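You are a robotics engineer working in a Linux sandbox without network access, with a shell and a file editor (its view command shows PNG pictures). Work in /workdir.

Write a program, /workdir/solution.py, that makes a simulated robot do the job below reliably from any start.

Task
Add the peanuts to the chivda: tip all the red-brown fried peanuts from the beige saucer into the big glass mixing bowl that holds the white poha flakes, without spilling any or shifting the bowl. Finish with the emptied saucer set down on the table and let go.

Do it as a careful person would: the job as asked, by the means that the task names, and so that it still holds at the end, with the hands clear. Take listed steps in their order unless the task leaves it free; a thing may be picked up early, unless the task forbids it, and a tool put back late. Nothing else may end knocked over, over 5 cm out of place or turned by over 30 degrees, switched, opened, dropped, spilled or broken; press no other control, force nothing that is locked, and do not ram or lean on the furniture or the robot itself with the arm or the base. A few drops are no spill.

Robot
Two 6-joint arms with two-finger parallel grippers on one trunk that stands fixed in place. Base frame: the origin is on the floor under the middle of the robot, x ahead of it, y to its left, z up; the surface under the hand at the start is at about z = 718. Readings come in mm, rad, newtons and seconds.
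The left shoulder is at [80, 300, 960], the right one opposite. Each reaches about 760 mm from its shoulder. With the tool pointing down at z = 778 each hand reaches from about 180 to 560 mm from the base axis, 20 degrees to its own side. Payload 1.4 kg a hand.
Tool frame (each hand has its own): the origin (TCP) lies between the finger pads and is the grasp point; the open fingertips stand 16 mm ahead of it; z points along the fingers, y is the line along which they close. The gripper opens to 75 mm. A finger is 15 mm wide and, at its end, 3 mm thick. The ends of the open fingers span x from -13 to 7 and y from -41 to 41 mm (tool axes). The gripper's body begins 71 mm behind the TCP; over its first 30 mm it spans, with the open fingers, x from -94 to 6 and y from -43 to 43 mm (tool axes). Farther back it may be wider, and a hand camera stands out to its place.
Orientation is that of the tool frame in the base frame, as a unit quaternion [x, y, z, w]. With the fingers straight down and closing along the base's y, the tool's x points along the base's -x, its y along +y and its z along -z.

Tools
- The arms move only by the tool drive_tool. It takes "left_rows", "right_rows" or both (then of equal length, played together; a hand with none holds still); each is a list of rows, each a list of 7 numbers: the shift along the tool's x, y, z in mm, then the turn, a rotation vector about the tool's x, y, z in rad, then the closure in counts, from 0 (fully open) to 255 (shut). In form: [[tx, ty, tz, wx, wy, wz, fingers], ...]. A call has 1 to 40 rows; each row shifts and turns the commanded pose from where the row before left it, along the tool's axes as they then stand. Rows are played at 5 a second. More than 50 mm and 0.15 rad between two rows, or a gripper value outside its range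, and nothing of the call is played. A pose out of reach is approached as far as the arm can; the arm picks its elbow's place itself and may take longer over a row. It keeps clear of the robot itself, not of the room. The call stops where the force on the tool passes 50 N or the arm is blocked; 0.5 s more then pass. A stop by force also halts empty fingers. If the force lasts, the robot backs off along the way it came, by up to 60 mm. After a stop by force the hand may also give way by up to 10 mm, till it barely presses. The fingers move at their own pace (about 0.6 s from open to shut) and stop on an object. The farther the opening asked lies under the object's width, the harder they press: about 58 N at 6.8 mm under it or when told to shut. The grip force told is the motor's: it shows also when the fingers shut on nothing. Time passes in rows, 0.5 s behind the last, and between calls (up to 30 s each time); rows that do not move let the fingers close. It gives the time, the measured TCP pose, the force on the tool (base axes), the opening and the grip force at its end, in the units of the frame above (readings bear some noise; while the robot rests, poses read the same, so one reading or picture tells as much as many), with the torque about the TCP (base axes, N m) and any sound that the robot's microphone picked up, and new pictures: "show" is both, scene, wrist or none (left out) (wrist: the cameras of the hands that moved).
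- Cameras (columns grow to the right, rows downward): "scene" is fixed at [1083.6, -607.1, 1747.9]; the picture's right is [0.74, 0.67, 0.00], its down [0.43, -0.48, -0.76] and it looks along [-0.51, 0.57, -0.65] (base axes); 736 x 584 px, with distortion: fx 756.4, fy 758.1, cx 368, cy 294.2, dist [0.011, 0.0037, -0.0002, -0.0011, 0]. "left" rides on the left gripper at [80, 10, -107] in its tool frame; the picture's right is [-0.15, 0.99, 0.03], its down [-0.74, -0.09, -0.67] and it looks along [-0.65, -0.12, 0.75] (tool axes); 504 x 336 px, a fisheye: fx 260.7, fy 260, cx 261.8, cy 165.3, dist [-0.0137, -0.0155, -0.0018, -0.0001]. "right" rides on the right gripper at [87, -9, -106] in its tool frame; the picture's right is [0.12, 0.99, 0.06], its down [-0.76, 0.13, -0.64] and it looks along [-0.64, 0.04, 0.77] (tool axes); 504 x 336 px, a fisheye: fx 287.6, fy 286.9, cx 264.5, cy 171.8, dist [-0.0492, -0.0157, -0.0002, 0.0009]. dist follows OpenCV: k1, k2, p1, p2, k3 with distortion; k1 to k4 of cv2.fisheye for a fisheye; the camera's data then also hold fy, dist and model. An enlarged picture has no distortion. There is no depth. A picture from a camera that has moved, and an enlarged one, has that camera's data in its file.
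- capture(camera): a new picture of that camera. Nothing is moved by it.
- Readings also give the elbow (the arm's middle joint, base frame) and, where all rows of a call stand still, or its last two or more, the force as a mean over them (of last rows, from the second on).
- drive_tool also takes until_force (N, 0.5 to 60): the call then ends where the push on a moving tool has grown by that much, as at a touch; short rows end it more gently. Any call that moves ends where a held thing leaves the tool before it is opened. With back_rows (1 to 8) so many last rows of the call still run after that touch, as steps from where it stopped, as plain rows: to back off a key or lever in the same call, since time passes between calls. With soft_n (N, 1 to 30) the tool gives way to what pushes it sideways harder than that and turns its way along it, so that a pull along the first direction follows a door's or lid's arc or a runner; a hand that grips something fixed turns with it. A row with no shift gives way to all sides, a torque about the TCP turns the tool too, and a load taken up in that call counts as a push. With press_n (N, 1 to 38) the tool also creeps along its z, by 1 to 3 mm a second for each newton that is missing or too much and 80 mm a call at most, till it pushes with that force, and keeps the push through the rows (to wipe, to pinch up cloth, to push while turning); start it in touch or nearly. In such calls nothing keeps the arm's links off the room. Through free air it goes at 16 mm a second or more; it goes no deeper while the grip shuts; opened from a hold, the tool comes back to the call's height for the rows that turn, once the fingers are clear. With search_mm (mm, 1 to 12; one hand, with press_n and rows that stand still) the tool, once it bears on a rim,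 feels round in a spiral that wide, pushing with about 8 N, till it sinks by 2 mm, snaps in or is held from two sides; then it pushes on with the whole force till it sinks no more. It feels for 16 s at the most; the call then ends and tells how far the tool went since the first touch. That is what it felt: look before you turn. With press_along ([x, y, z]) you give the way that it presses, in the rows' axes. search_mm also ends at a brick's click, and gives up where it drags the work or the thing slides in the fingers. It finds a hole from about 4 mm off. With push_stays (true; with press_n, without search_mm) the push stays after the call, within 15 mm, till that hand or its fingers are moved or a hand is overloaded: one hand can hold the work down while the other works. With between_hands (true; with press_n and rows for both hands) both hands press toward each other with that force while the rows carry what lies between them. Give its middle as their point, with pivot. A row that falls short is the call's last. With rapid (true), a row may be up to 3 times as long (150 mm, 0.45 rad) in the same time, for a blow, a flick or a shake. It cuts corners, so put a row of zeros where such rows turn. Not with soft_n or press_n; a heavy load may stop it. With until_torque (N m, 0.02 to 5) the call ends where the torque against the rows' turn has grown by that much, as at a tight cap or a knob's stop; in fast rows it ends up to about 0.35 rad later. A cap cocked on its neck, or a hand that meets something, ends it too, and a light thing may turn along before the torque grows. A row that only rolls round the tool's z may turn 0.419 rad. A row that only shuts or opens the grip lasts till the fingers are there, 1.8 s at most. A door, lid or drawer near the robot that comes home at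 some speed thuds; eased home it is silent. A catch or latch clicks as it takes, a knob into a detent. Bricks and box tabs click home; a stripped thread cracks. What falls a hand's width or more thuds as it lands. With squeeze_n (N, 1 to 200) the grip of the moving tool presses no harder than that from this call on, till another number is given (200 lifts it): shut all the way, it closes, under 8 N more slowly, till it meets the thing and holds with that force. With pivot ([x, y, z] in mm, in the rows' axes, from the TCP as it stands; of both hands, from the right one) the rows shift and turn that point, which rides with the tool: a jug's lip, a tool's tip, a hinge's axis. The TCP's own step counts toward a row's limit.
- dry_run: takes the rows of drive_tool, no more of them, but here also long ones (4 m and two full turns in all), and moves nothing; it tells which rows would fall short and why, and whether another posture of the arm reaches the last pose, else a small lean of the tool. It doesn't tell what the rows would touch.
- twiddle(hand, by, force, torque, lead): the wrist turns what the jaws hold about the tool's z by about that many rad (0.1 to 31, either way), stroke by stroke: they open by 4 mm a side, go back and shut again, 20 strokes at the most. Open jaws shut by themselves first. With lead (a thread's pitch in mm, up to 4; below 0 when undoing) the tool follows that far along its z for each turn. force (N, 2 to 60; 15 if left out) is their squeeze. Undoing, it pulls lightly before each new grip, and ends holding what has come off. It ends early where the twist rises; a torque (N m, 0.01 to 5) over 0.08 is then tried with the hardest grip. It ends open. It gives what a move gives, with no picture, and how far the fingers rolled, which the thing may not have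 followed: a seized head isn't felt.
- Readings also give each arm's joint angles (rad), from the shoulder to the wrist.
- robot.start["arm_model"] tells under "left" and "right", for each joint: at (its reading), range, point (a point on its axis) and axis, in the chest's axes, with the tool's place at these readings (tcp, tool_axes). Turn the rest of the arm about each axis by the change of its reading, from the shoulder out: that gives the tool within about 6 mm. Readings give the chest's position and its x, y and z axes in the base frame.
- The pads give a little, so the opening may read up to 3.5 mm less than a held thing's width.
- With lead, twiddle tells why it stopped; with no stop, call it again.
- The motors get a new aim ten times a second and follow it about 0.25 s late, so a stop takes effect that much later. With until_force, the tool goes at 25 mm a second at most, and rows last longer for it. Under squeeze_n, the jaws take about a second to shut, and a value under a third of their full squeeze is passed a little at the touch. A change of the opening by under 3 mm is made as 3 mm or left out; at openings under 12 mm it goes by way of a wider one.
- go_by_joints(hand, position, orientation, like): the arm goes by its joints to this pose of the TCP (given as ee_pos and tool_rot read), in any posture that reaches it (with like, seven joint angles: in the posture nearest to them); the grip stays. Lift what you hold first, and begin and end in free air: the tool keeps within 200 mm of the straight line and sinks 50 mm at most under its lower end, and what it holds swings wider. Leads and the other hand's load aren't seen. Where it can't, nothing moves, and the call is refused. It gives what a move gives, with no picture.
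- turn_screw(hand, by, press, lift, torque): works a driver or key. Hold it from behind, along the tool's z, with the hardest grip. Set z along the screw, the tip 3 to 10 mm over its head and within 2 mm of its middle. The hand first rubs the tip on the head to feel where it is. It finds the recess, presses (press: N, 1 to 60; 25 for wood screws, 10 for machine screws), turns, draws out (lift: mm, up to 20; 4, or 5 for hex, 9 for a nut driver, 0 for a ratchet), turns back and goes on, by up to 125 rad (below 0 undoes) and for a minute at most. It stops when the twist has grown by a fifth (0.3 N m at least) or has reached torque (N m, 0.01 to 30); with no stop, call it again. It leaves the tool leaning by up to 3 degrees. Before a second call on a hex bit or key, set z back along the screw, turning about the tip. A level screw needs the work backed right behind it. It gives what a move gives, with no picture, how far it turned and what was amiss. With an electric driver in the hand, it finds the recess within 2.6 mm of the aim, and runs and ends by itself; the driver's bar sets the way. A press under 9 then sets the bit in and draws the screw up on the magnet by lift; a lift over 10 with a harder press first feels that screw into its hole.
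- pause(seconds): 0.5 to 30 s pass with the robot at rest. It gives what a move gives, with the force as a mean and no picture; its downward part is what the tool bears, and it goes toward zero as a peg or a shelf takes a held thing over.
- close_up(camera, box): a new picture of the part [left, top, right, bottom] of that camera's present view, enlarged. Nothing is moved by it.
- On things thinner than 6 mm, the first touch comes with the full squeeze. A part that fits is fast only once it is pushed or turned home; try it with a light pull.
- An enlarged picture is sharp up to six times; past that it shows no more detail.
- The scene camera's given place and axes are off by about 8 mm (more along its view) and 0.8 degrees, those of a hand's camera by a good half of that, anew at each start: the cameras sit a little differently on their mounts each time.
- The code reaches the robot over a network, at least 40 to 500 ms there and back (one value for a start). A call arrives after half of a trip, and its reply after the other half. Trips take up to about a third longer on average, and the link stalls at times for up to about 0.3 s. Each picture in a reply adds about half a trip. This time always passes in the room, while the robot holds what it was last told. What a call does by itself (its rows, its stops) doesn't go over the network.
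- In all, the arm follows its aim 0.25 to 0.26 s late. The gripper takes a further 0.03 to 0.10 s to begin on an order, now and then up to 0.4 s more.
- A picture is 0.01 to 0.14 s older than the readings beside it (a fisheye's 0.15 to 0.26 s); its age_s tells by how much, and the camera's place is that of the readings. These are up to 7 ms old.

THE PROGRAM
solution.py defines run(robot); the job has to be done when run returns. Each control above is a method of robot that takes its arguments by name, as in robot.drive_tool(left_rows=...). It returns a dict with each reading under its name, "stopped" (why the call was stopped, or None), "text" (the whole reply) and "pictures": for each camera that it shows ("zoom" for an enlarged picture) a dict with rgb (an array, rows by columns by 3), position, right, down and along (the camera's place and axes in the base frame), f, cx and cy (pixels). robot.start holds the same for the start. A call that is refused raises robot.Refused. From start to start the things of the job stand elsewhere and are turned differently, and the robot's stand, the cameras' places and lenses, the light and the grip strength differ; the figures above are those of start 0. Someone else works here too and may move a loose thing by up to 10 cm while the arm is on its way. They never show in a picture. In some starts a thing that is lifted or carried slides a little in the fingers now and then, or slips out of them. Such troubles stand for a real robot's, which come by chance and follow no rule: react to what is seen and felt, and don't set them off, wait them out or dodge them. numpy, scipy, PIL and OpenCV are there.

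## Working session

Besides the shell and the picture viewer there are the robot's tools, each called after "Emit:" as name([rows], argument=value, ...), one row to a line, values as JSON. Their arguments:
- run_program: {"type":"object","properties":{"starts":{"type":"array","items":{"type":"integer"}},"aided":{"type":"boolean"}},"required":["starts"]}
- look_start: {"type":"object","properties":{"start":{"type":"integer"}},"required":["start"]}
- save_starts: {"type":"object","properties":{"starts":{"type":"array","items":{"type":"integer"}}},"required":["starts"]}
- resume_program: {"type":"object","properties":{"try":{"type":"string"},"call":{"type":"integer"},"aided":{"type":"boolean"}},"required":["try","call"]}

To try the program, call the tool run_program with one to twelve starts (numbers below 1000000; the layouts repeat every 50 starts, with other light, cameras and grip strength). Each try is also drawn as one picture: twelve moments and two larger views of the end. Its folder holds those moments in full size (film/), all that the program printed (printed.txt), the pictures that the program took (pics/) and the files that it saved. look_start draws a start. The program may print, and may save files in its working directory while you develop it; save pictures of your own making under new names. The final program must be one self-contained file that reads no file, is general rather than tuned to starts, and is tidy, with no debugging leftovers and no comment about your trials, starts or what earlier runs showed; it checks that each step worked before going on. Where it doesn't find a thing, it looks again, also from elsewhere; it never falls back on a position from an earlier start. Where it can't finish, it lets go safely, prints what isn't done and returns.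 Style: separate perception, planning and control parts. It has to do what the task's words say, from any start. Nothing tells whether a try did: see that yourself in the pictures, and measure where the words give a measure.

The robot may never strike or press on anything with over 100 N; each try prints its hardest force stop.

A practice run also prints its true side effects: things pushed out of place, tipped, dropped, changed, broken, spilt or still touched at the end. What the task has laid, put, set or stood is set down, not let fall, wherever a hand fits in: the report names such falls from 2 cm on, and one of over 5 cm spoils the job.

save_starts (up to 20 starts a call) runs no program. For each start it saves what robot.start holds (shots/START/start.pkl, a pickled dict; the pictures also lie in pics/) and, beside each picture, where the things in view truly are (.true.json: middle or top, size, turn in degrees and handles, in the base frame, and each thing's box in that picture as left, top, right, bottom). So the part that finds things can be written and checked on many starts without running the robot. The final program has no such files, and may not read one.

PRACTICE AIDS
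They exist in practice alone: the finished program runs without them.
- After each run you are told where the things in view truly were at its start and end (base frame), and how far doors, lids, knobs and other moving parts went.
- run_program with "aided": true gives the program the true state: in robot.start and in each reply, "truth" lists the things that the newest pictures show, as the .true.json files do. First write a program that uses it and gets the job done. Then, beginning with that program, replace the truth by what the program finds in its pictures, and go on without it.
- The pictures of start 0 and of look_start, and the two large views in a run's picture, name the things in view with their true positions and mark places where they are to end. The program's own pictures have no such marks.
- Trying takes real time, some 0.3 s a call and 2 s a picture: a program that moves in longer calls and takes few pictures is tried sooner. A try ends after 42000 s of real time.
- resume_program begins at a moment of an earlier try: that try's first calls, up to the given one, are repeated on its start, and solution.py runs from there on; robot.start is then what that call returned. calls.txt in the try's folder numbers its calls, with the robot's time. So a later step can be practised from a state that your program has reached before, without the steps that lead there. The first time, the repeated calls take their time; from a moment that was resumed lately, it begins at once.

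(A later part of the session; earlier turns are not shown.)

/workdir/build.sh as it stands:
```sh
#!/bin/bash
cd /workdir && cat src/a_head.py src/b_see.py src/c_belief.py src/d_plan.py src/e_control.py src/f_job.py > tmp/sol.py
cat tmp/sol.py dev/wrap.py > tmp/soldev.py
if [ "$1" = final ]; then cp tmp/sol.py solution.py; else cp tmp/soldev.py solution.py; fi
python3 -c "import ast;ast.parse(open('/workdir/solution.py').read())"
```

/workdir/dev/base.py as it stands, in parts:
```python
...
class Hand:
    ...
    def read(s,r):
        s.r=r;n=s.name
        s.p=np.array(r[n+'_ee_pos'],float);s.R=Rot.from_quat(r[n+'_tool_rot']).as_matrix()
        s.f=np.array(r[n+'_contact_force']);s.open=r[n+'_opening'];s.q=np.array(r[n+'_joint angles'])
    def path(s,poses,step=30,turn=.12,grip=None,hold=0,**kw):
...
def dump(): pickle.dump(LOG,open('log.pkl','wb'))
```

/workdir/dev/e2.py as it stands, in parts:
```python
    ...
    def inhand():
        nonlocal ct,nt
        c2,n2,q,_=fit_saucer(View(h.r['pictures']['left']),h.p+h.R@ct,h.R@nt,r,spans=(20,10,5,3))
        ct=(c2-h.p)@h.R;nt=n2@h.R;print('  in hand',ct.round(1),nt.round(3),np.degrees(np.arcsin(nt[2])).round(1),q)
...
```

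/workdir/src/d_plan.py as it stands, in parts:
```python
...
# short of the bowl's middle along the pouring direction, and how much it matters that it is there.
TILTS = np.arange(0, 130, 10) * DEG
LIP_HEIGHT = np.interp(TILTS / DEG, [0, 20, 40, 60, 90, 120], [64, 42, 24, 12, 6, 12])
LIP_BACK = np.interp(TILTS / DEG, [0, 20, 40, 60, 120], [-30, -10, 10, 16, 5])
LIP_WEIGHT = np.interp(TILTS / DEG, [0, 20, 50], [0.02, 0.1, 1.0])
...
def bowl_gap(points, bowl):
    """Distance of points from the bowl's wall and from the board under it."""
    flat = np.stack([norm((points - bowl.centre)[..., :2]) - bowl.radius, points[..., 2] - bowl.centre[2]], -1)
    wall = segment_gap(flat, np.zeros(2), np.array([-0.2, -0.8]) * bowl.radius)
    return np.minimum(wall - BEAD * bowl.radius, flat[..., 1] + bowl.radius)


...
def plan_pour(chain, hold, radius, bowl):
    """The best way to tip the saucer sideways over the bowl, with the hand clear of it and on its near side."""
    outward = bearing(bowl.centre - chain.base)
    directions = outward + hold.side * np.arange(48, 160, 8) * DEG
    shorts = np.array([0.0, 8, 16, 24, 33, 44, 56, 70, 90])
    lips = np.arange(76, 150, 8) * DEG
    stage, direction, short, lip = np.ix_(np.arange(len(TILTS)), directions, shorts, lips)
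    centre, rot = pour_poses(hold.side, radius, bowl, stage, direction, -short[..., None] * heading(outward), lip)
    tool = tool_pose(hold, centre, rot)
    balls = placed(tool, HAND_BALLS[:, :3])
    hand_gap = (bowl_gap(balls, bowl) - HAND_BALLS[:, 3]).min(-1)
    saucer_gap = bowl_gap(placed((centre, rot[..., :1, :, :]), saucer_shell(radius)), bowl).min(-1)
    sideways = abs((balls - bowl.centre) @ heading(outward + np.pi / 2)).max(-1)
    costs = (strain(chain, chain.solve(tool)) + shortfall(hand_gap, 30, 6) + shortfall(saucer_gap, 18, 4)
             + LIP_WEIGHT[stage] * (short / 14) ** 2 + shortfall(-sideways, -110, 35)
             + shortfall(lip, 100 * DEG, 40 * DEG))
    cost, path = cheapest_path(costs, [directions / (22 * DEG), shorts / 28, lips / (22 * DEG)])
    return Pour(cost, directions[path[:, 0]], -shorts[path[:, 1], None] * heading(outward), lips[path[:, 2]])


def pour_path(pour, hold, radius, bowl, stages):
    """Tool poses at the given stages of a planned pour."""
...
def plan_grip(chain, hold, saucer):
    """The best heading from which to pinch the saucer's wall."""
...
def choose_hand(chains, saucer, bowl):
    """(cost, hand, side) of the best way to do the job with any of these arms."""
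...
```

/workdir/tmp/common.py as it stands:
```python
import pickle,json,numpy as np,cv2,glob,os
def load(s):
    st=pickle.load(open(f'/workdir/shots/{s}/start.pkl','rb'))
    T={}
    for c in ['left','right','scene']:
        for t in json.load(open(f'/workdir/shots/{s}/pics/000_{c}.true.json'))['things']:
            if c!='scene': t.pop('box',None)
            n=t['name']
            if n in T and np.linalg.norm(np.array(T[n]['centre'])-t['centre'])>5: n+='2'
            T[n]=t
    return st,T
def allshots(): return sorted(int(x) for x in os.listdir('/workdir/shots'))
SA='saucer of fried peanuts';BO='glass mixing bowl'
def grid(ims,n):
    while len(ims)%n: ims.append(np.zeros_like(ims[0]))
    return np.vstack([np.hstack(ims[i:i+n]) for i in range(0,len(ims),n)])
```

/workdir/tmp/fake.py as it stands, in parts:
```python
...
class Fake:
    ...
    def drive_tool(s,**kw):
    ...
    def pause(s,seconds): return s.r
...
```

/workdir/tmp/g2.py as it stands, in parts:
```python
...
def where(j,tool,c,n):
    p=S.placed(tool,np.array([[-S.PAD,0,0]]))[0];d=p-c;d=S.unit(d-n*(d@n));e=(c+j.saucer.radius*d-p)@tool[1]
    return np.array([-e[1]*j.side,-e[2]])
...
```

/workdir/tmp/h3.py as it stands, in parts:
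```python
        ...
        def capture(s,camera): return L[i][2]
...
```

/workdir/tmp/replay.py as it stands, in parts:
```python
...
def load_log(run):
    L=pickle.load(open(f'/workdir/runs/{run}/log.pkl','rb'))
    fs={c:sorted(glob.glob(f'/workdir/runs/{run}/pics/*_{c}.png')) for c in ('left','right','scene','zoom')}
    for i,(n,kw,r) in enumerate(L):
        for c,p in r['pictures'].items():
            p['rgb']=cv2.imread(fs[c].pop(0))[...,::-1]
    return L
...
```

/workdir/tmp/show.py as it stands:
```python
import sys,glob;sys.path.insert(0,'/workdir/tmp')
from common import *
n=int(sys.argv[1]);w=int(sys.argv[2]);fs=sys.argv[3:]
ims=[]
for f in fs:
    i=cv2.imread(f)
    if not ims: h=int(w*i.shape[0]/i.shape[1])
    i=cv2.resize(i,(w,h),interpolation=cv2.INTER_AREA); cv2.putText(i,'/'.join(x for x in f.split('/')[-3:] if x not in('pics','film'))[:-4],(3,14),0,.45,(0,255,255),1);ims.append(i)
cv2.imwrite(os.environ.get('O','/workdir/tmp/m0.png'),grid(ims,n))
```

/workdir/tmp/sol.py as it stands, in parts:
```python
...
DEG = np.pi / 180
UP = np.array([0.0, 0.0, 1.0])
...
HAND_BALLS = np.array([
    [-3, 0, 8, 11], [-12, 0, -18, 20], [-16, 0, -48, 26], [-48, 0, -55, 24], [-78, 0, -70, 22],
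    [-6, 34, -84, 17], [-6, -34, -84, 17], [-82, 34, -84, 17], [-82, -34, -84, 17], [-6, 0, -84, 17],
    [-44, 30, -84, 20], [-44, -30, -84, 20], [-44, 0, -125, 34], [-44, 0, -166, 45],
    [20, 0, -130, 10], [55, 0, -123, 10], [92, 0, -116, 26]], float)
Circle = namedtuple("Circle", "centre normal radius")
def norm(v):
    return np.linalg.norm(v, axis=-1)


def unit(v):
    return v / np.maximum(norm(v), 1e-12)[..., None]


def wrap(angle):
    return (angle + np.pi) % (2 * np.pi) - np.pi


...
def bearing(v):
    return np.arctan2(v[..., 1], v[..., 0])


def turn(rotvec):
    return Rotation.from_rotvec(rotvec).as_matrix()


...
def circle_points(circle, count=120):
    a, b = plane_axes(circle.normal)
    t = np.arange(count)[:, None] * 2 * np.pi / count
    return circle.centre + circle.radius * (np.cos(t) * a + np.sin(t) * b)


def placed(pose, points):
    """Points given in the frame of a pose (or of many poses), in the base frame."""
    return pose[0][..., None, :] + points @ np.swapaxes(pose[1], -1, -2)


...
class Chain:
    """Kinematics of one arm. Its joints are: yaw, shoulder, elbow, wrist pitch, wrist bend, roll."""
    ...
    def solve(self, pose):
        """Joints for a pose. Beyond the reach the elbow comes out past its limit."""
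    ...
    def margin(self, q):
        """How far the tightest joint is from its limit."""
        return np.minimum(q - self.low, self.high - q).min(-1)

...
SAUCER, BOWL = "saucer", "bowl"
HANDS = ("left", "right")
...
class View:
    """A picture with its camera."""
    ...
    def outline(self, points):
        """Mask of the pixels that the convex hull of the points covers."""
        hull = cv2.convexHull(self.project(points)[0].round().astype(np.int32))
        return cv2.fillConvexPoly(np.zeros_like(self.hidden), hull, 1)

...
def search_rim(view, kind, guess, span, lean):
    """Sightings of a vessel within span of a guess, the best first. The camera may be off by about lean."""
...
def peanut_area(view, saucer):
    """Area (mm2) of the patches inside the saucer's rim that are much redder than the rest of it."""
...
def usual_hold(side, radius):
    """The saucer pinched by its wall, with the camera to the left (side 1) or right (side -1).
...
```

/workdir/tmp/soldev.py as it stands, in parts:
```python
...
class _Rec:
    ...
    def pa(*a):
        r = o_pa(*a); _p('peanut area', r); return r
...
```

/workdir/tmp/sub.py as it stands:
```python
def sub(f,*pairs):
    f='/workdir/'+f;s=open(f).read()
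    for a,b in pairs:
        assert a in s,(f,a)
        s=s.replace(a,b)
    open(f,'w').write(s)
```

View /workdir/tmp/m0.png

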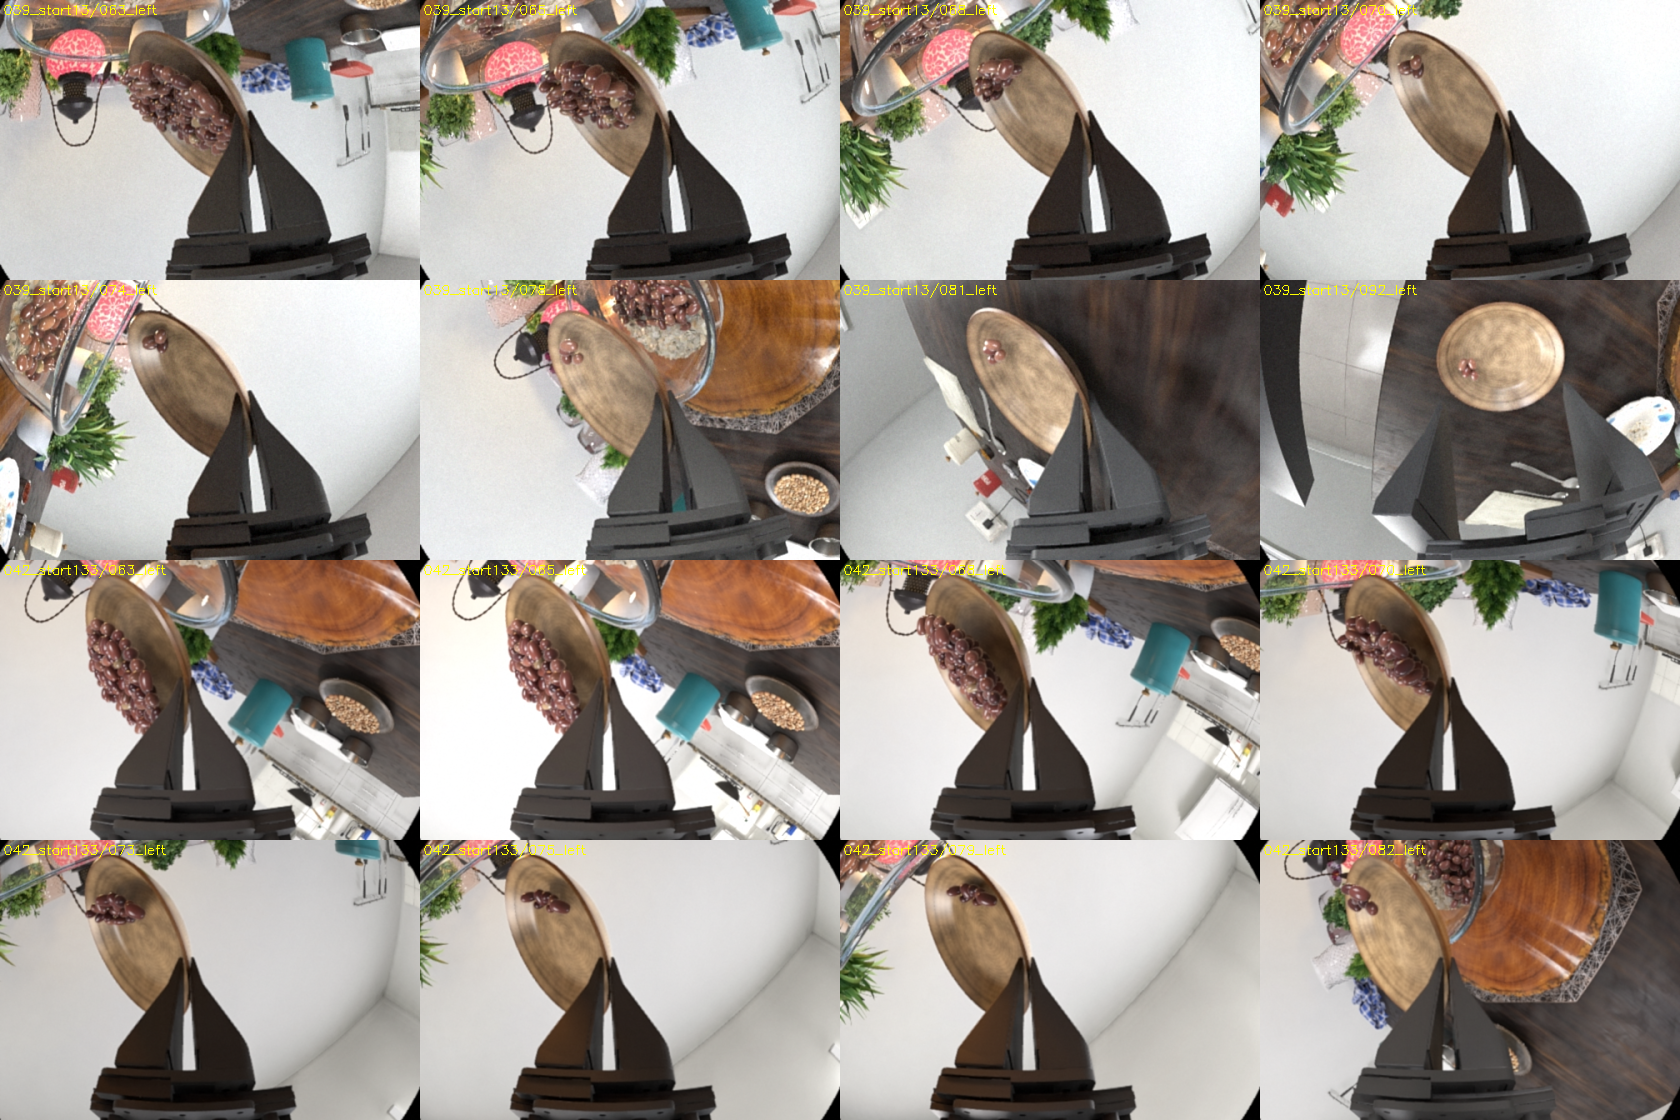

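```bash
cd /workdir && export OMP_NUM_THREADS=1 && python3 tmp/show.py 4 420 $(ls runs/043_start101/pics/*_left.png | tail -9 | head -8) $(ls runs/042_start107/pics/*_left.png | tail -7 | head -5 | sed 3d); grep " move " runs/043_start101/printed.txt | tail -20 | cut -c1-14,85-200
```

```text
[ 81 119.5] mo 128.  -1.  38. -37.] W 4.20 f [-4.0, -0.4, 2.1] op 15.0
[ 86 125.8] mo25. 127.   0.  38. -36.] W 4.20 f [1.2, -0.3, -4.6] op 4.0
[ 87 128.0] mo22. 124.   8.  36. -36.] W 4.53 f [0.5, 0.2, -6.7] op 4.0
[ 89 133.2] mo32.  76.  29.   1. -86.] W 4.77 f [-8.1, 0.7, -6.7] op 4.0
[ 91 136.2] mo34.  68.  38. -16. -76.] W 4.77 f [-6.6, 1.6, -7.0] op 4.0
[ 93 139.5] mo37.  61.  42. -36. -65.] W 4.86 f [-6.6, 3.5, -6.6] op 4.0
[ 95 141.3] mo37.  61.  41. -39. -63.] W 4.88 f [0.3, -0.2, -1.5] op 4.0
[ 97 145.6] mo43.  55.  39. -56. -51.] W 4.80 f [1.7, -1.3, -1.5] op 4.0
[ 99 150.2] mo40.  73.   6. -58. -20.] W 4.83 f [6.4, -3.4, -3.6] op 4.0
[101 155.3] mo37.  91. -32. -52.  10.] W 4.96 f [5.0, -2.8, -4.0] op 4.0
[103 159.5] mo37. 102. -62. -42.  32.] W 4.91 f [-0.4, -0.3, -1.7] op 4.0
[105 163.5] mo42. 106. -78. -38.  52.] W 4.92 f [-3.4, 3.3, -0.6] op 4.0
[108 173.1] mo32.  75.  30.  -4. -83.] W 4.99 f [5.2, -1.8, -1.8] op 4.0
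[110 178.1] mo17. 130.  -1.  33. -34.] W 4.84 f [0.2, 0.1, -1.2] op 4.0
[112 180.6] mo22. 131.  -6.  33. -35.] W 4.84 f [-1.0, 0.2, 0.1] op 4.0
[113 183.4] mo22. 131.  -8.  33. -35.] W 4.84 f [-0.8, 2.1, 5.3] op 4.0
[115 188.4] mo12. 135.   4.  36. -29.] W 4.68 f [3.2, -1.8, -2.4] op 15.0
[116 190.4] mo 5. 131.  16.  36. -29.] W 4.63 f [-0.2, -1.0, -2.5] op 15.0
[118 195.8] mo32.  72.  71.   1.   4.] W 4.60 f [-3.3, 3.9, -2.2] op 75.0
[120 200.3] mo. 83. 74. -0.  0.] W 4.59 f [3.4, -0.1, 3.0] op 75.0
```

View /workdir/tmp/m0.png

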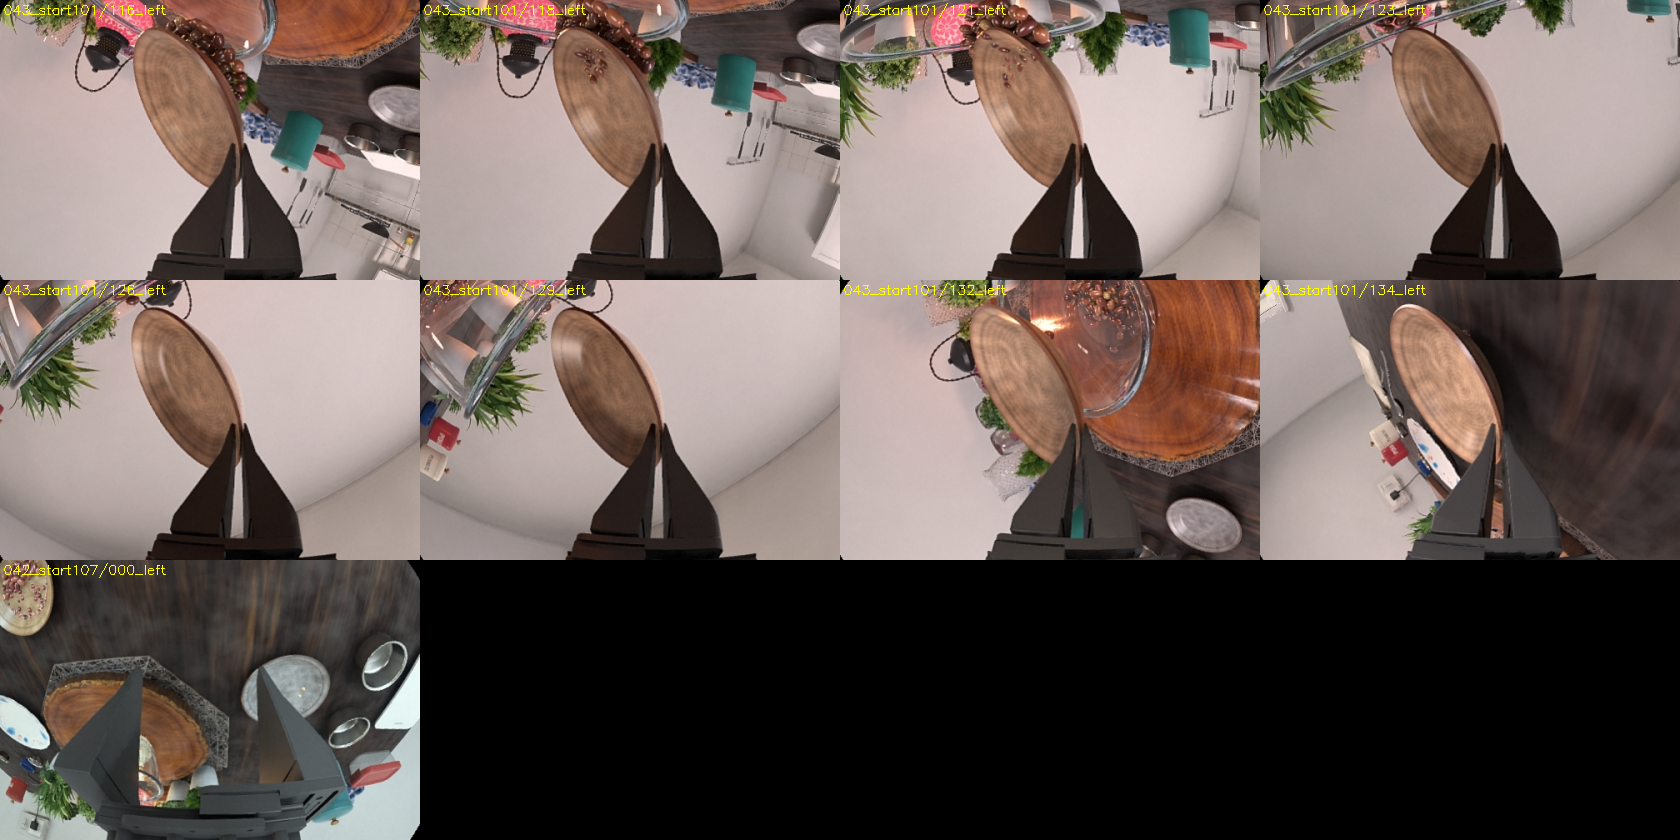

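```bash
cd /workdir && grep -n pause runs/042_start133/calls.txt runs/039_start13/calls.txt runs/041_start18/calls.txt; cat tmp/sol.py > solution.py; cat >> solution.py <<'E'


def run(robot):
    r = robot.pause(seconds=0.5); h = usual_hold(-1, 72); ims = []
    for k in range(8):
        ims.append(robot.capture(camera="left")["pictures"]["left"]["rgb"][:200, 90:290, ::-1])
        if k == 7: break
        R = Rotation.from_quat(r["left_tool_rot"]).as_matrix(); n = R @ h.rot[:, 2]
        axis = unit(np.cross(UP, n)); lip = R @ h.centre + 72 * unit(-UP + n * n[2]); rows = []
        for i in range(5):
            T = turn(axis * DEG); rows.append([*((lip - T @ lip + 0.8 * UP) @ R), *(axis * DEG @ R), 255]); R = T @ R; lip = T @ lip
        r = robot.drive_tool(left_rows=[[float(x) for x in a] for a in rows] + [[0] * 6 + [255]] * 2)
        print(round(np.arccos((Rotation.from_quat(r["left_tool_rot"]).as_matrix() @ h.rot[:, 2])[2]) / DEG), end=" ")
    cv2.imwrite("strip.png", np.hstack(ims))
E
```

```text
runs/042_start133/calls.txt:63:63 100.2 s pause
runs/042_start133/calls.txt:132:132 218.4 s pause
runs/039_start13/calls.txt:60:60 97.3 s pause
runs/041_start18/calls.txt:101:101 167.1 s pause
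runs/041_start18/calls.txt:156:156 273.5 s pause
```

Emit:
resume_program(try="042_start133", call=63)

```text
start 133: the program ran to its end; ended at 116 s after 16 calls; force stops 0; side effects: peanut plate tipped; peanut plate is still touched; picture: runs/047_start133/film.png
truly, at the start (base frame, mm): saucer of fried peanuts middle [392.0, 36.0, 858.0], turned 73.0 degrees; glass mixing bowl middle [804.0, 289.0, 915.0], turned -175.0 degrees; teaspoon middle [664.0, -218.0, 851.0], turned -4.0 degrees; napkin middle [703.0, -358.0, 845.0], its own corners [[595.0, -254.0, 844.0], [595.0, -261.0, 845.0], [603.0, -259.0, 846.0], [607.0, -256.0, 848.0]], 26% lying open; spoon middle [654.0, -122.0, 852.0], turned -6.0 degrees; round wooden board middle [786.0, 321.0, 857.0], turned -89.0 degrees; saucer of chana dal middle [649.0, 612.0, 855.0], turned -49.0 degrees; openwork place mat middle [808.0, 325.0, 844.0], turned -89.0 degrees; flowered plate middle [742.0, 35.0, 856.0], turned -61.0 degrees
truly, at the end (base frame, mm): saucer of fried peanuts middle [795.0, 245.0, 1042.0], turned -160.0 degrees; glass mixing bowl middle [804.0, 289.0, 915.0], turned -175.0 degrees; round wooden board middle [786.0, 321.0, 857.0], turned -89.0 degrees; openwork place mat middle [808.0, 325.0, 844.0], turned -89.0 degrees; artificial spider plant middle [904.0, 104.0, 948.0], turned -89.0 degrees; flowered plate middle [742.0, 35.0, 856.0], turned -61.0 degrees; artificial parsley plant middle [982.0, 180.0, 923.0], turned -89.0 degrees; mosaic lantern middle [1008.0, 296.0, 948.0], turned -89.0 degrees; artificial fir tree middle [910.0, 489.0, 932.0], turned -89.0 degrees; artificial boxwood plant middle [998.0, 425.0, 924.0], turned -89.0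 degrees; chilli cup middle [914.0, -47.0, 855.0], turned -69.0 degrees; tiny artificial herb plant middle [1105.0, 262.0, 909.0], turned -89.0 degrees; saucer of chana dal middle [649.0, 612.0, 855.0], turned -49.0 degrees; plastic rosebud middle [1104.0, 363.0, 895.0], turned 161.0 degrees; spoon middle [654.0, -122.0, 852.0], turned -6.0 degrees; teaspoon middle [664.0, -218.0, 851.0], turned -4.0 degrees
131 136 141 146 150 152 154
```

Emit:
resume_program(try="039_start13", call=60)

```text
start 13: the program ran to its end; ended at 108 s after 16 calls; force stops 0; side effects: peanut plate tipped; spilled 1 ml, and the words allow no drop; peanut plate is still touched; picture: runs/048_start13/film.png
truly, at the start (base frame, mm): saucer of fried peanuts middle [371.0, -83.0, 753.0], turned 67.0 degrees; glass mixing bowl middle [682.0, 178.0, 804.0], turned -29.0 degrees; saucer of chana dal middle [538.0, 457.0, 750.0], turned -90.0 degrees; spoon middle [586.0, -247.0, 748.0], turned 1.0 degrees; teaspoon middle [621.0, -316.0, 746.0], turned 18.0 degrees; napkin middle [627.0, -439.0, 741.0], its own corners [[524.0, -352.0, 740.0], [525.0, -358.0, 741.0], [531.0, -356.0, 742.0], [534.0, -353.0, 744.0]], 26% lying open; steel snack bowl middle [447.0, 577.0, 760.0], turned -99.0 degrees; round wooden board middle [660.0, 177.0, 752.0], turned -85.0 degrees; openwork place mat middle [680.0, 181.0, 740.0], turned -85.0 degrees; flowered plate middle [638.0, -83.0, 751.0], turned -57.0 degrees; salt cup middle [723.0, -225.0, 750.0], turned -59.0 degrees; artificial fir tree middle [762.0, 335.0, 823.0], turned -85.0 degrees; steel snack bowl middle [621.0, 581.0, 760.0], turned -63.0 degrees; kitchen scale tare button middle [409.0, 688.0,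 758.0], slid to -0.0 (shut 0.0, open 2.0); turmeric cup middle [782.0, -347.0, 750.0], turned -141.0 degrees; chilli cup middle [758.0, -157.0, 750.0], turned -37.0 degrees
truly, at the end (base frame, mm): saucer of fried peanuts middle [674.0, 149.0, 924.0], turned -157.0 degrees; glass mixing bowl middle [682.0, 178.0, 804.0], turned -29.0 degrees; round wooden board middle [660.0, 177.0, 752.0], turned -85.0 degrees; openwork place mat middle [680.0, 181.0, 740.0], turned -85.0 degrees; artificial spider plant middle [780.0, -11.0, 834.0], turned -85.0 degrees; artificial fir tree middle [762.0, 335.0, 823.0], turned -85.0 degrees; mosaic lantern middle [862.0, 168.0, 835.0], turned -85.0 degrees; artificial parsley plant middle [845.0, 61.0, 808.0], turned -85.0 degrees; artificial boxwood plant middle [845.0, 282.0, 810.0], turned -85.0 degrees; flowered plate middle [638.0, -83.0, 751.0], turned -57.0 degrees; saucer of chana dal middle [538.0, 457.0, 750.0], turned -90.0 degrees; tiny artificial herb plant middle [951.0, 139.0, 800.0], turned -85.0 degrees; chilli cup middle [758.0, -157.0, 750.0], turned -37.0 degrees; cut glass beaker middle [987.0, 73.0, 815.0], turned -85.0 degrees; white flower dish middle [979.0, 240.0, 785.0], turned -85.0 degrees; plastic rosebud middle [1001.0, 212.0, 787.0], turned -95.0 degrees
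truly, parts that move: kitchen scale tare button slides from 0 (shut) to 2 (open) mm: -0 at the start, -0 to -0 on the way, -0 at the end
126 130 131 132 132 133 134
```

Emit:
resume_program(try="041_start18", call=101)

```text
start 18: the program ran to its end; ended at 183 s after 16 calls; force stops 0; side effects: peanut plate tipped; peanut plate is still touched; picture: runs/049_start18/film.png
truly, at the start (base frame, mm): saucer of fried peanuts middle [332.0, -89.0, 823.0], turned 111.0 degrees; glass mixing bowl middle [715.0, 70.0, 879.0], turned -84.0 degrees; saucer of chana dal middle [569.0, 387.0, 819.0], turned -63.0 degrees; spoon middle [566.0, -357.0, 817.0], turned -30.0 degrees; steel snack bowl middle [536.0, 532.0, 830.0], turned -39.0 degrees; flowered plate middle [661.0, -200.0, 820.0], turned -61.0 degrees; teaspoon middle [647.0, -464.0, 816.0], turned 6.0 degrees; napkin middle [621.0, -596.0, 810.0], its own corners [[514.0, -491.0, 808.0], [514.0, -498.0, 810.0], [521.0, -496.0, 811.0], [525.0, -493.0, 812.0]], 26% lying open; round wooden board middle [706.0, 87.0, 821.0], turned -89.0 degrees; kitchen scale tare button middle [519.0, 661.0, 828.0], slid to -0.0 (shut 0.0, open 2.0); steel snack bowl middle [709.0, 525.0, 830.0], turned -46.0 degrees; salt cup middle [772.0, -426.0, 820.0], turned -126.0 degrees; openwork place mat middle [729.0, 90.0, 809.0], turned -89.0 degrees; chilli cup middle [823.0, -320.0, 820.0], turned -121.0 degrees; artificial fir tree middle [831.0, 255.0, 898.0], turned -89.0 degrees; artificial spider plant middle [824.0, -132.0, 907.0], turned -89.0 degrees
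truly, at the end (base frame, mm): saucer of fried peanuts middle [701.0, 34.0, 1013.0], turned 138.0 degrees; glass mixing bowl middle [715.0, 70.0, 879.0], turned -84.0 degrees; round wooden board middle [706.0, 87.0, 821.0], turned -89.0 degrees; openwork place mat middle [729.0, 90.0, 809.0], turned -89.0 degrees; artificial spider plant middle [824.0, -132.0, 907.0], turned -89.0 degrees; artificial fir tree middle [831.0, 255.0, 898.0], turned -89.0 degrees; mosaic lantern middle [929.0, 61.0, 910.0], turned -89.0 degrees; artificial parsley plant middle [903.0, -56.0, 881.0], turned -89.0 degrees; flowered plate middle [661.0, -200.0, 820.0], turned -61.0 degrees; artificial boxwood plant middle [919.0, 190.0, 887.0], turned -89.0 degrees; saucer of chana dal middle [569.0, 387.0, 819.0], turned -63.0 degrees; spoon middle [566.0, -357.0, 817.0], turned -30.0 degrees; teaspoon middle [647.0, -464.0, 816.0], turned 6.0 degrees
truly, parts that move: kitchen scale tare button slides from 0 (shut) to 2 (open) mm: -0 at the start, -0 to -0 on the way, -0 at the end
124 129 130 132 133 136 138
```

```bash
cd /workdir && python3 tmp/show.py 1 1600 $(ls runs/04[789]*/strip.png)
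```

```text
(no output)
```

View /workdir/tmp/m0.png

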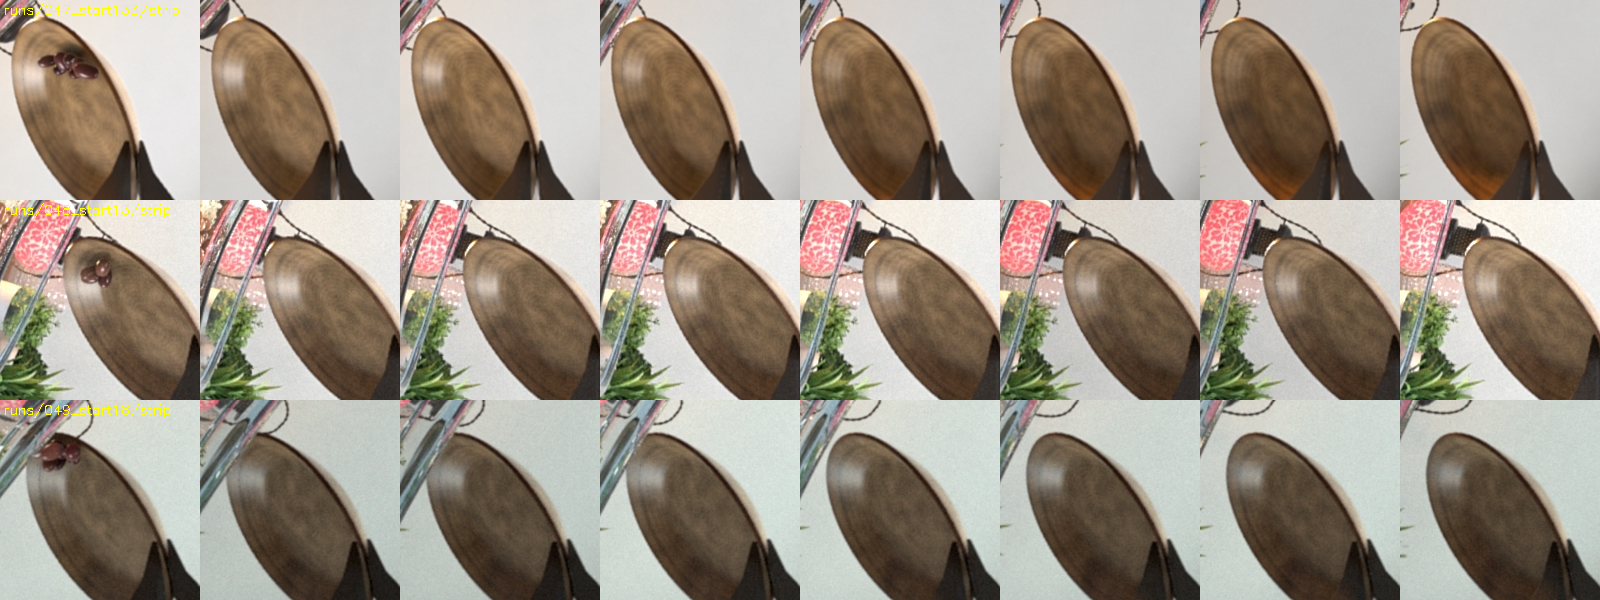

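```bash
cd /workdir && export OMP_NUM_THREADS=1 && python3 - <<'E'
import sys;sys.path.insert(0,'tmp')
from sub import sub
sub('src/d_plan.py',("TILTS = np.arange(0, 130, 10) * DEG","TILTS = np.arange(0, 150, 10) * DEG"),
("[0, 20, 40, 60, 90, 120], [64, 42, 24, 12, 6, 12])","[0, 20, 40, 60, 90, 120, 140], [64, 42, 24, 12, 6, 12, 24])"),
("[0, 20, 40, 60, 120], [-30, -10, 10, 16, 5])","[0, 20, 40, 60, 140], [-30, -10, 10, 16, 2])"))
E
./build.sh; cat > tmp/k4.py <<'E'
import sys;sys.path.insert(0,'/workdir/tmp')
from k1 import *
if not os.path.exists('/workdir/tmp/scenes.pkl'):
    S={}
    for n in range(50):
        st,T=load(n);c=lambda t,k,dz:(np.array([*t['centre'][:2],t['foot_top_z'][1]-dz],float),t['size'][0]/2*k)
        S[n]=({k:v for k,v in st.items() if k!='pictures'},c(T[SA],.98,0),c(T[BO],.96,3))
    pickle.dump(S,open('/workdir/tmp/scenes.pkl','wb'))
S=pickle.load(open('/workdir/tmp/scenes.pkl','rb'))
def scene(n):
    st,a,b=S[n];return {h:Chain(h,st) for h in HANDS},Circle(a[0],UP,a[1]),Circle(b[0],UP,b[1])
np.set_printoptions(linewidth=200,suppress=True)
if __name__=='__main__':
  for n in map(int,sys.argv[1:]):
    ch,sa,bo=scene(n);cost,hand,side=choose_hand(ch,sa,bo);c=ch[hand];h=usual_hold(side,sa.radius);plan=plan_pour(c,h,sa.radius,bo)
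    P=pour_path(plan,h,sa.radius,bo,np.arange(len(TILTS)));q=c.solve(P)
    hg=(bowl_gap(placed(P,HAND_BALLS[:,:3]),bo)-HAND_BALLS[:,3]).min(-1);I=lambda a:' '.join('%d'%x for x in np.round(a))
    print(n,hand[0],side,'r %.0f %.0f'%(sa.radius,bo.radius),'c %.1f'%cost,'| dir',I(side*wrap(plan.directions-bearing(bo.centre-c.base))[[0,6,10,12,-1]]/DEG),'| lip',I(plan.lips[[0,6,10,12,-1]]/DEG),'| sh',I(norm(plan.shorts)[[0,6,10,12,-1]]),'| hg',I(hg[-3:]),'| m',I(c.margin(q)[-3:]/DEG),'| q',I(q[-1]/DEG))
  print(c.low/DEG,c.high/DEG)
E
python3 tmp/k4.py 0 1 2 7 10 13 16 18 20 22 24 27 28 32 33 36 46 49
```

```text
0 r 1 r 66 81 c 13.5 | dir 80 104 112 120 128 | lip 92 76 100 108 116 | sh 44 8 0 0 0 | hg 37 36 39 | m 30 20 14 | q 48 85 54 -70 15 -57
1 l -1 r 74 89 c 2.1 | dir 64 88 120 136 152 | lip 116 116 116 132 148 | sh 0 0 0 0 0 | hg 98 96 91 | m 44 30 12 | q -25 32 121 -72 -16 72
2 l -1 r 67 82 c 2.0 | dir 72 88 120 136 152 | lip 108 108 116 132 148 | sh 0 0 0 0 0 | hg 89 88 83 | m 41 27 11 | q -27 46 108 -73 -15 71
7 r 1 r 67 82 c 2.0 | dir 80 88 120 136 144 | lip 100 100 108 124 140 | sh 0 0 0 0 0 | hg 82 82 79 | m 32 21 9 | q 46 59 94 -75 16 -68
10 l 1 r 75 91 c 9.3 | dir 80 104 104 120 128 | lip 84 84 100 100 108 | sh 44 0 0 0 0 | hg 40 37 42 | m 30 18 10 | q 3 53 87 -74 9 -52
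13 r 1 r 65 80 c 8.0 | dir 80 104 112 120 128 | lip 84 76 100 108 116 | sh 33 0 0 0 0 | hg 39 34 37 | m 30 17 10 | q 45 77 65 -74 15 -57
16 r 1 r 66 80 c 8.7 | dir 64 80 112 128 120 | lip 116 116 116 124 148 | sh 0 0 0 0 0 | hg 81 82 81 | m 20 12 6 | q 53 64 88 -78 55 -82
18 l -1 r 73 89 c 1.8 | dir 72 80 112 128 136 | lip 100 100 100 116 132 | sh 0 0 0 0 0 | hg 78 83 81 | m 31 22 10 | q -31 41 108 -74 -21 65
20 r 1 r 68 83 c 2.0 | dir 72 88 120 136 152 | lip 108 108 116 132 148 | sh 0 0 0 0 0 | hg 90 88 84 | m 40 26 10 | q 36 45 110 -74 15 -71
22 r 1 r 66 80 c 4.8 | dir 88 104 104 120 128 | lip 84 92 100 108 124 | sh 24 0 0 0 0 | hg 43 50 54 | m 27 19 11 | q 45 71 74 -73 23 -63
24 l -1 r 74 90 c 1.9 | dir 72 88 120 136 144 | lip 108 108 108 124 140 | sh 0 0 0 0 0 | hg 91 91 87 | m 39 28 13 | q -28 34 115 -71 -17 68
27 l -1 r 72 87 c 5.8 | dir 80 96 112 120 128 | lip 84 84 100 100 116 | sh 33 0 0 0 0 | hg 36 45 51 | m 26 19 11 | q -28 58 83 -73 -16 58
28 l -1 r 74 90 c 5.9 | dir 80 96 112 112 120 | lip 84 84 100 100 108 | sh 33 0 0 0 0 | hg 38 35 40 | m 28 16 9 | q -21 54 85 -75 -20 57
32 r 1 r 75 91 c 6.1 | dir 80 96 112 112 120 | lip 84 84 100 100 108 | sh 33 0 0 0 0 | hg 40 37 42 | m 28 16 9 | q 20 54 85 -75 20 -57
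33 l -1 r 73 89 c 5.4 | dir 80 104 120 120 128 | lip 84 84 100 100 116 | sh 33 0 0 0 0 | hg 39 47 53 | m 27 20 13 | q -10 50 90 -71 -16 58
36 l 1 r 72 88 c 5.9 | dir 80 104 120 120 128 | lip 92 84 100 100 116 | sh 33 0 0 0 0 | hg 37 46 52 | m 25 18 11 | q -10 60 82 -73 16 -58
46 r 1 r 66 80 c 3.7 | dir 64 88 120 136 136 | lip 116 116 116 132 148 | sh 0 0 0 0 0 | hg 87 86 82 | m 35 24 10 | q 49 52 100 -74 36 -76
49 l 1 r 75 91 c 7.8 | dir 80 104 112 112 128 | lip 84 84 100 100 108 | sh 44 0 0 0 0 | hg 40 37 42 | m 31 19 11 | q 8 47 91 -73 11 -53
[-168.98931801  -83.98931023   22.35681317  -83.98931023  -83.98952069 -113.98938038] [143.98945054 113.98938038 170.98951367  83.98931023  83.98909977 113.98938038]
```

```bash
cd /workdir && export OMP_NUM_THREADS=1 && cat > tmp/k5.py <<'E'
import sys;sys.path.insert(0,'/workdir/tmp')
from k4 import *
for n in map(int,sys.argv[1:]):
    ch,sa,bo=scene(n);o=[]
    for hand,c in ch.items():
      for side in (1,-1):
        h=usual_hold(side,sa.radius);plan=plan_pour(c,h,sa.radius,bo);o.append('%s%+d %.1f+%.1f'%(hand[0],side,plan_grip(c,h,sa).cost,plan.cost))
    c=ch['left'];side=-1;h=usual_hold(side,sa.radius);plan=plan_pour(c,h,sa.radius,bo)
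    P=pour_path(plan,h,sa.radius,bo,np.arange(len(TILTS)));q=c.solve(P);I=lambda a:' '.join('%d'%x for x in np.round(a))
    print(n,*o,'| dir',I(side*wrap(plan.directions-bearing(bo.centre-c.base))[[0,6,10,12,-1]]/DEG),'| lip',I(plan.lips[[0,6,10,12,-1]]/DEG),'| sh',I(norm(plan.shorts)[[12,-1]]),'| m',I(c.margin(q)[-3:]/DEG),'| q',I(q[-1]/DEG))
E
python3 tmp/k5.py 0 13 16 22 46 30 40; sed -i 's/np.arange(48, 160, 8) \* DEG/np.arange(48, 180, 8) * DEG/; s/np.arange(76, 150, 8) \* DEG/np.arange(76, 175, 8) * DEG/' src/d_plan.py; ./build.sh; time python3 tmp/k5.py 0 13 16 22 46 30 40
```

```text
0 l+1 24.0+34.1 l-1 0.1+34.1 r+1 0.0+13.5 r-1 0.4+13.5 | dir 64 80 112 128 120 | lip 116 116 116 132 148 | sh 0 0 | m 22 12 -3 | q -31 60 99 -87 -58 84
13 l+1 0.2+14.0 l-1 0.0+14.0 r+1 0.1+7.9 r-1 14.8+7.9 | dir 64 88 120 136 120 | lip 116 116 116 132 148 | sh 0 0 | m 25 15 3 | q -33 58 97 -81 -55 83
16 l+1 0.4+28.3 l-1 0.0+28.3 r+1 0.4+8.3 r-1 47.4+8.3 | dir 64 80 112 128 120 | lip 116 116 116 132 148 | sh 0 0 | m 24 13 -1 | q -48 59 99 -85 -58 84
22 l+1 0.4+8.1 l-1 0.0+8.1 r+1 0.8+4.0 r-1 24.5+4.0 | dir 64 88 120 136 128 | lip 116 116 116 132 148 | sh 0 0 | m 29 18 4 | q -34 54 102 -80 -46 79
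46 l+1 0.1+15.6 l-1 0.0+15.6 r+1 0.8+2.9 r-1 4.3+2.9 | dir 64 88 120 136 120 | lip 116 116 116 132 148 | sh 0 0 | m 27 16 3 | q -45 53 102 -81 -56 83
30 l+1 0.4+17.5 l-1 0.0+17.5 r+1 0.6+2.2 r-1 41.1+2.2 | dir 64 88 120 136 120 | lip 116 116 116 132 148 | sh 0 0 | m 22 12 1 | q -39 62 94 -83 -55 83
40 l+1 0.2+12.8 l-1 0.0+12.8 r+1 0.0+3.1 r-1 3.0+3.1 | dir 64 88 120 136 120 | lip 116 116 116 132 148 | sh 0 0 | m 26 15 4 | q -37 57 97 -80 -55 83
0 l+1 24.0+10.2 l-1 0.1+10.2 r+1 0.0+13.5 r-1 0.4+13.5 | dir 72 96 128 144 136 | lip 108 108 132 148 172 | sh 0 0 | m 34 20 6 | q -31 57 101 -78 -58 92
13 l+1 0.2+5.3 l-1 0.0+5.3 r+1 0.1+7.9 r-1 14.8+7.9 | dir 80 104 136 152 144 | lip 100 108 140 156 172 | sh 0 0 | m 44 27 9 | q -32 51 106 -75 -48 90
16 l+1 0.4+9.1 l-1 0.0+9.1 r+1 0.4+3.8 r-1 47.4+3.8 | dir 72 96 128 144 136 | lip 108 108 132 148 172 | sh 0 0 | m 36 22 7 | q -48 55 101 -77 -58 92
22 l+1 0.4+3.4 l-1 0.0+3.4 r+1 0.8+4.0 r-1 24.5+4.0 | dir 80 104 136 152 152 | lip 100 108 140 156 172 | sh 0 0 | m 47 29 9 | q -32 47 110 -75 -39 88
46 l+1 0.1+5.2 l-1 0.0+5.2 r+1 0.8+2.2 r-1 4.3+2.2 | dir 80 104 136 152 152 | lip 100 108 140 156 172 | sh 0 0 | m 46 28 7 | q -41 42 118 -77 -40 88
30 l+1 0.4+6.4 l-1 0.0+6.4 r+1 0.6+2.2 r-1 41.1+2.2 | dir 80 104 136 152 144 | lip 100 108 140 156 172 | sh 0 0 | m 40 23 7 | q -37 55 104 -77 -48 90
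40 l+1 0.2+5.3 l-1 0.0+5.3 r+1 0.0+3.1 r-1 3.0+3.1 | dir 80 104 136 152 152 | lip 100 108 140 156 172 | sh 0 0 | m 45 27 7 | q -32 47 113 -77 -39 88
real	0m3.515s
user	0m3.198s
sys	0m0.316s
```

```bash
cd /workdir && export OMP_NUM_THREADS=1 && cat > tmp/k6.py <<'E'
import sys,re;sys.path.insert(0,'/workdir/tmp')
from replay import *
from sol import *
if not os.path.exists('tmp/pa.pkl'):
    A=[]
    for run,i,stage,d,(c,R),r in pickle.load(open('/workdir/tmp/inhand.pkl','rb')):
        v=View.__new__(View);v.__dict__.update(d)
        if stage==0: A.append(('H'+run[1:3]+'_'+run[9:],v,Circle(c,R[:,2],r)))
    for f in sorted(glob.glob('runs/0[2-4]*/printed.txt')):
        run=f.split('/')[1];M=re.findall(r'\[ *(\d+) [^]]*\] peanut area (\S+)',open(f).read())
        if not M: continue
        L=load_log(run)
        for i,a in M:
            r=L[int(i)][2];v=View(list(r['pictures'].values())[0]);T=[t for t in r['truth'] if t['name']==SA][0]
            s=search_rim(v,SAUCER,Circle(np.array([*T['centre'][:2],T['foot_top_z'][1]],float),UP,T['size'][0]/2),60,.08)
            if s: A.append(('T'+run[1:3]+'_'+run[9:],v,s[0].circle))
    pickle.dump(A,open('tmp/pa.pkl','wb'))
A=pickle.load(open('tmp/pa.pkl','rb'));rows=[]
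for name,v,C in A:
    inside=(v.outline(circle_points(C._replace(radius=.9*C.radius)))>0)&(v.hidden==0)
    log=np.log(cv2.GaussianBlur(v.rgb,(0,0),1.2)+12);o=[]
    for w in ([1,-1,0],[1,-1.5,.5],[1,-2,1]):
        f=(log@w).astype(np.float32);f=np.where(inside,f-np.percentile(f[inside],30),0).astype(np.float32);o.append(cv2.erode(f,np.ones((5,5),np.uint8)).max())
    rows.append((o[1],name,o,peanut_area(v,C)))
rows.sort(reverse=True);print(len(rows))
for r in rows[:24]: print(r[1],np.round(r[2],3),round(r[3]))
E
python3 tmp/k6.py
```

```text
77
T41_18 [0.35  0.446 0.571] 587
H41_18 [0.329 0.402 0.51 ] 328
T34_15 [0.259 0.297 0.304] 56
T39_13 [0.198 0.25  0.311] 0
H35_23 [0.273 0.249 0.238] 40
T20_27 [0.2   0.241 0.279] 0
T35_23 [0.241 0.227 0.213] 29
H39_13 [0.141 0.192 0.258] 0
T44_101 [0.085 0.057 0.047] 0
T43_101 [0.065 0.048 0.062] 0
H34_15 [0.042 0.047 0.054] 0
T20_17 [0.062 0.04  0.059] 0
T35_0 [0.056 0.039 0.051] 0
T35_15 [0.044 0.038 0.067] 0
T39_0 [0.06  0.038 0.051] 0
T44_0 [0.06  0.038 0.045] 0
T20_22 [0.055 0.038 0.07 ] 0
T41_0 [0.057 0.038 0.049] 0
T20_19 [0.056 0.037 0.087] 0
T39_18 [0.053 0.037 0.055] 0
T44_15 [0.042 0.036 0.061] 0
T34_23 [0.041 0.036 0.091] 0
T34_0 [0.059 0.035 0.053] 0
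T34_15 [0.04  0.034 0.067] 0
```

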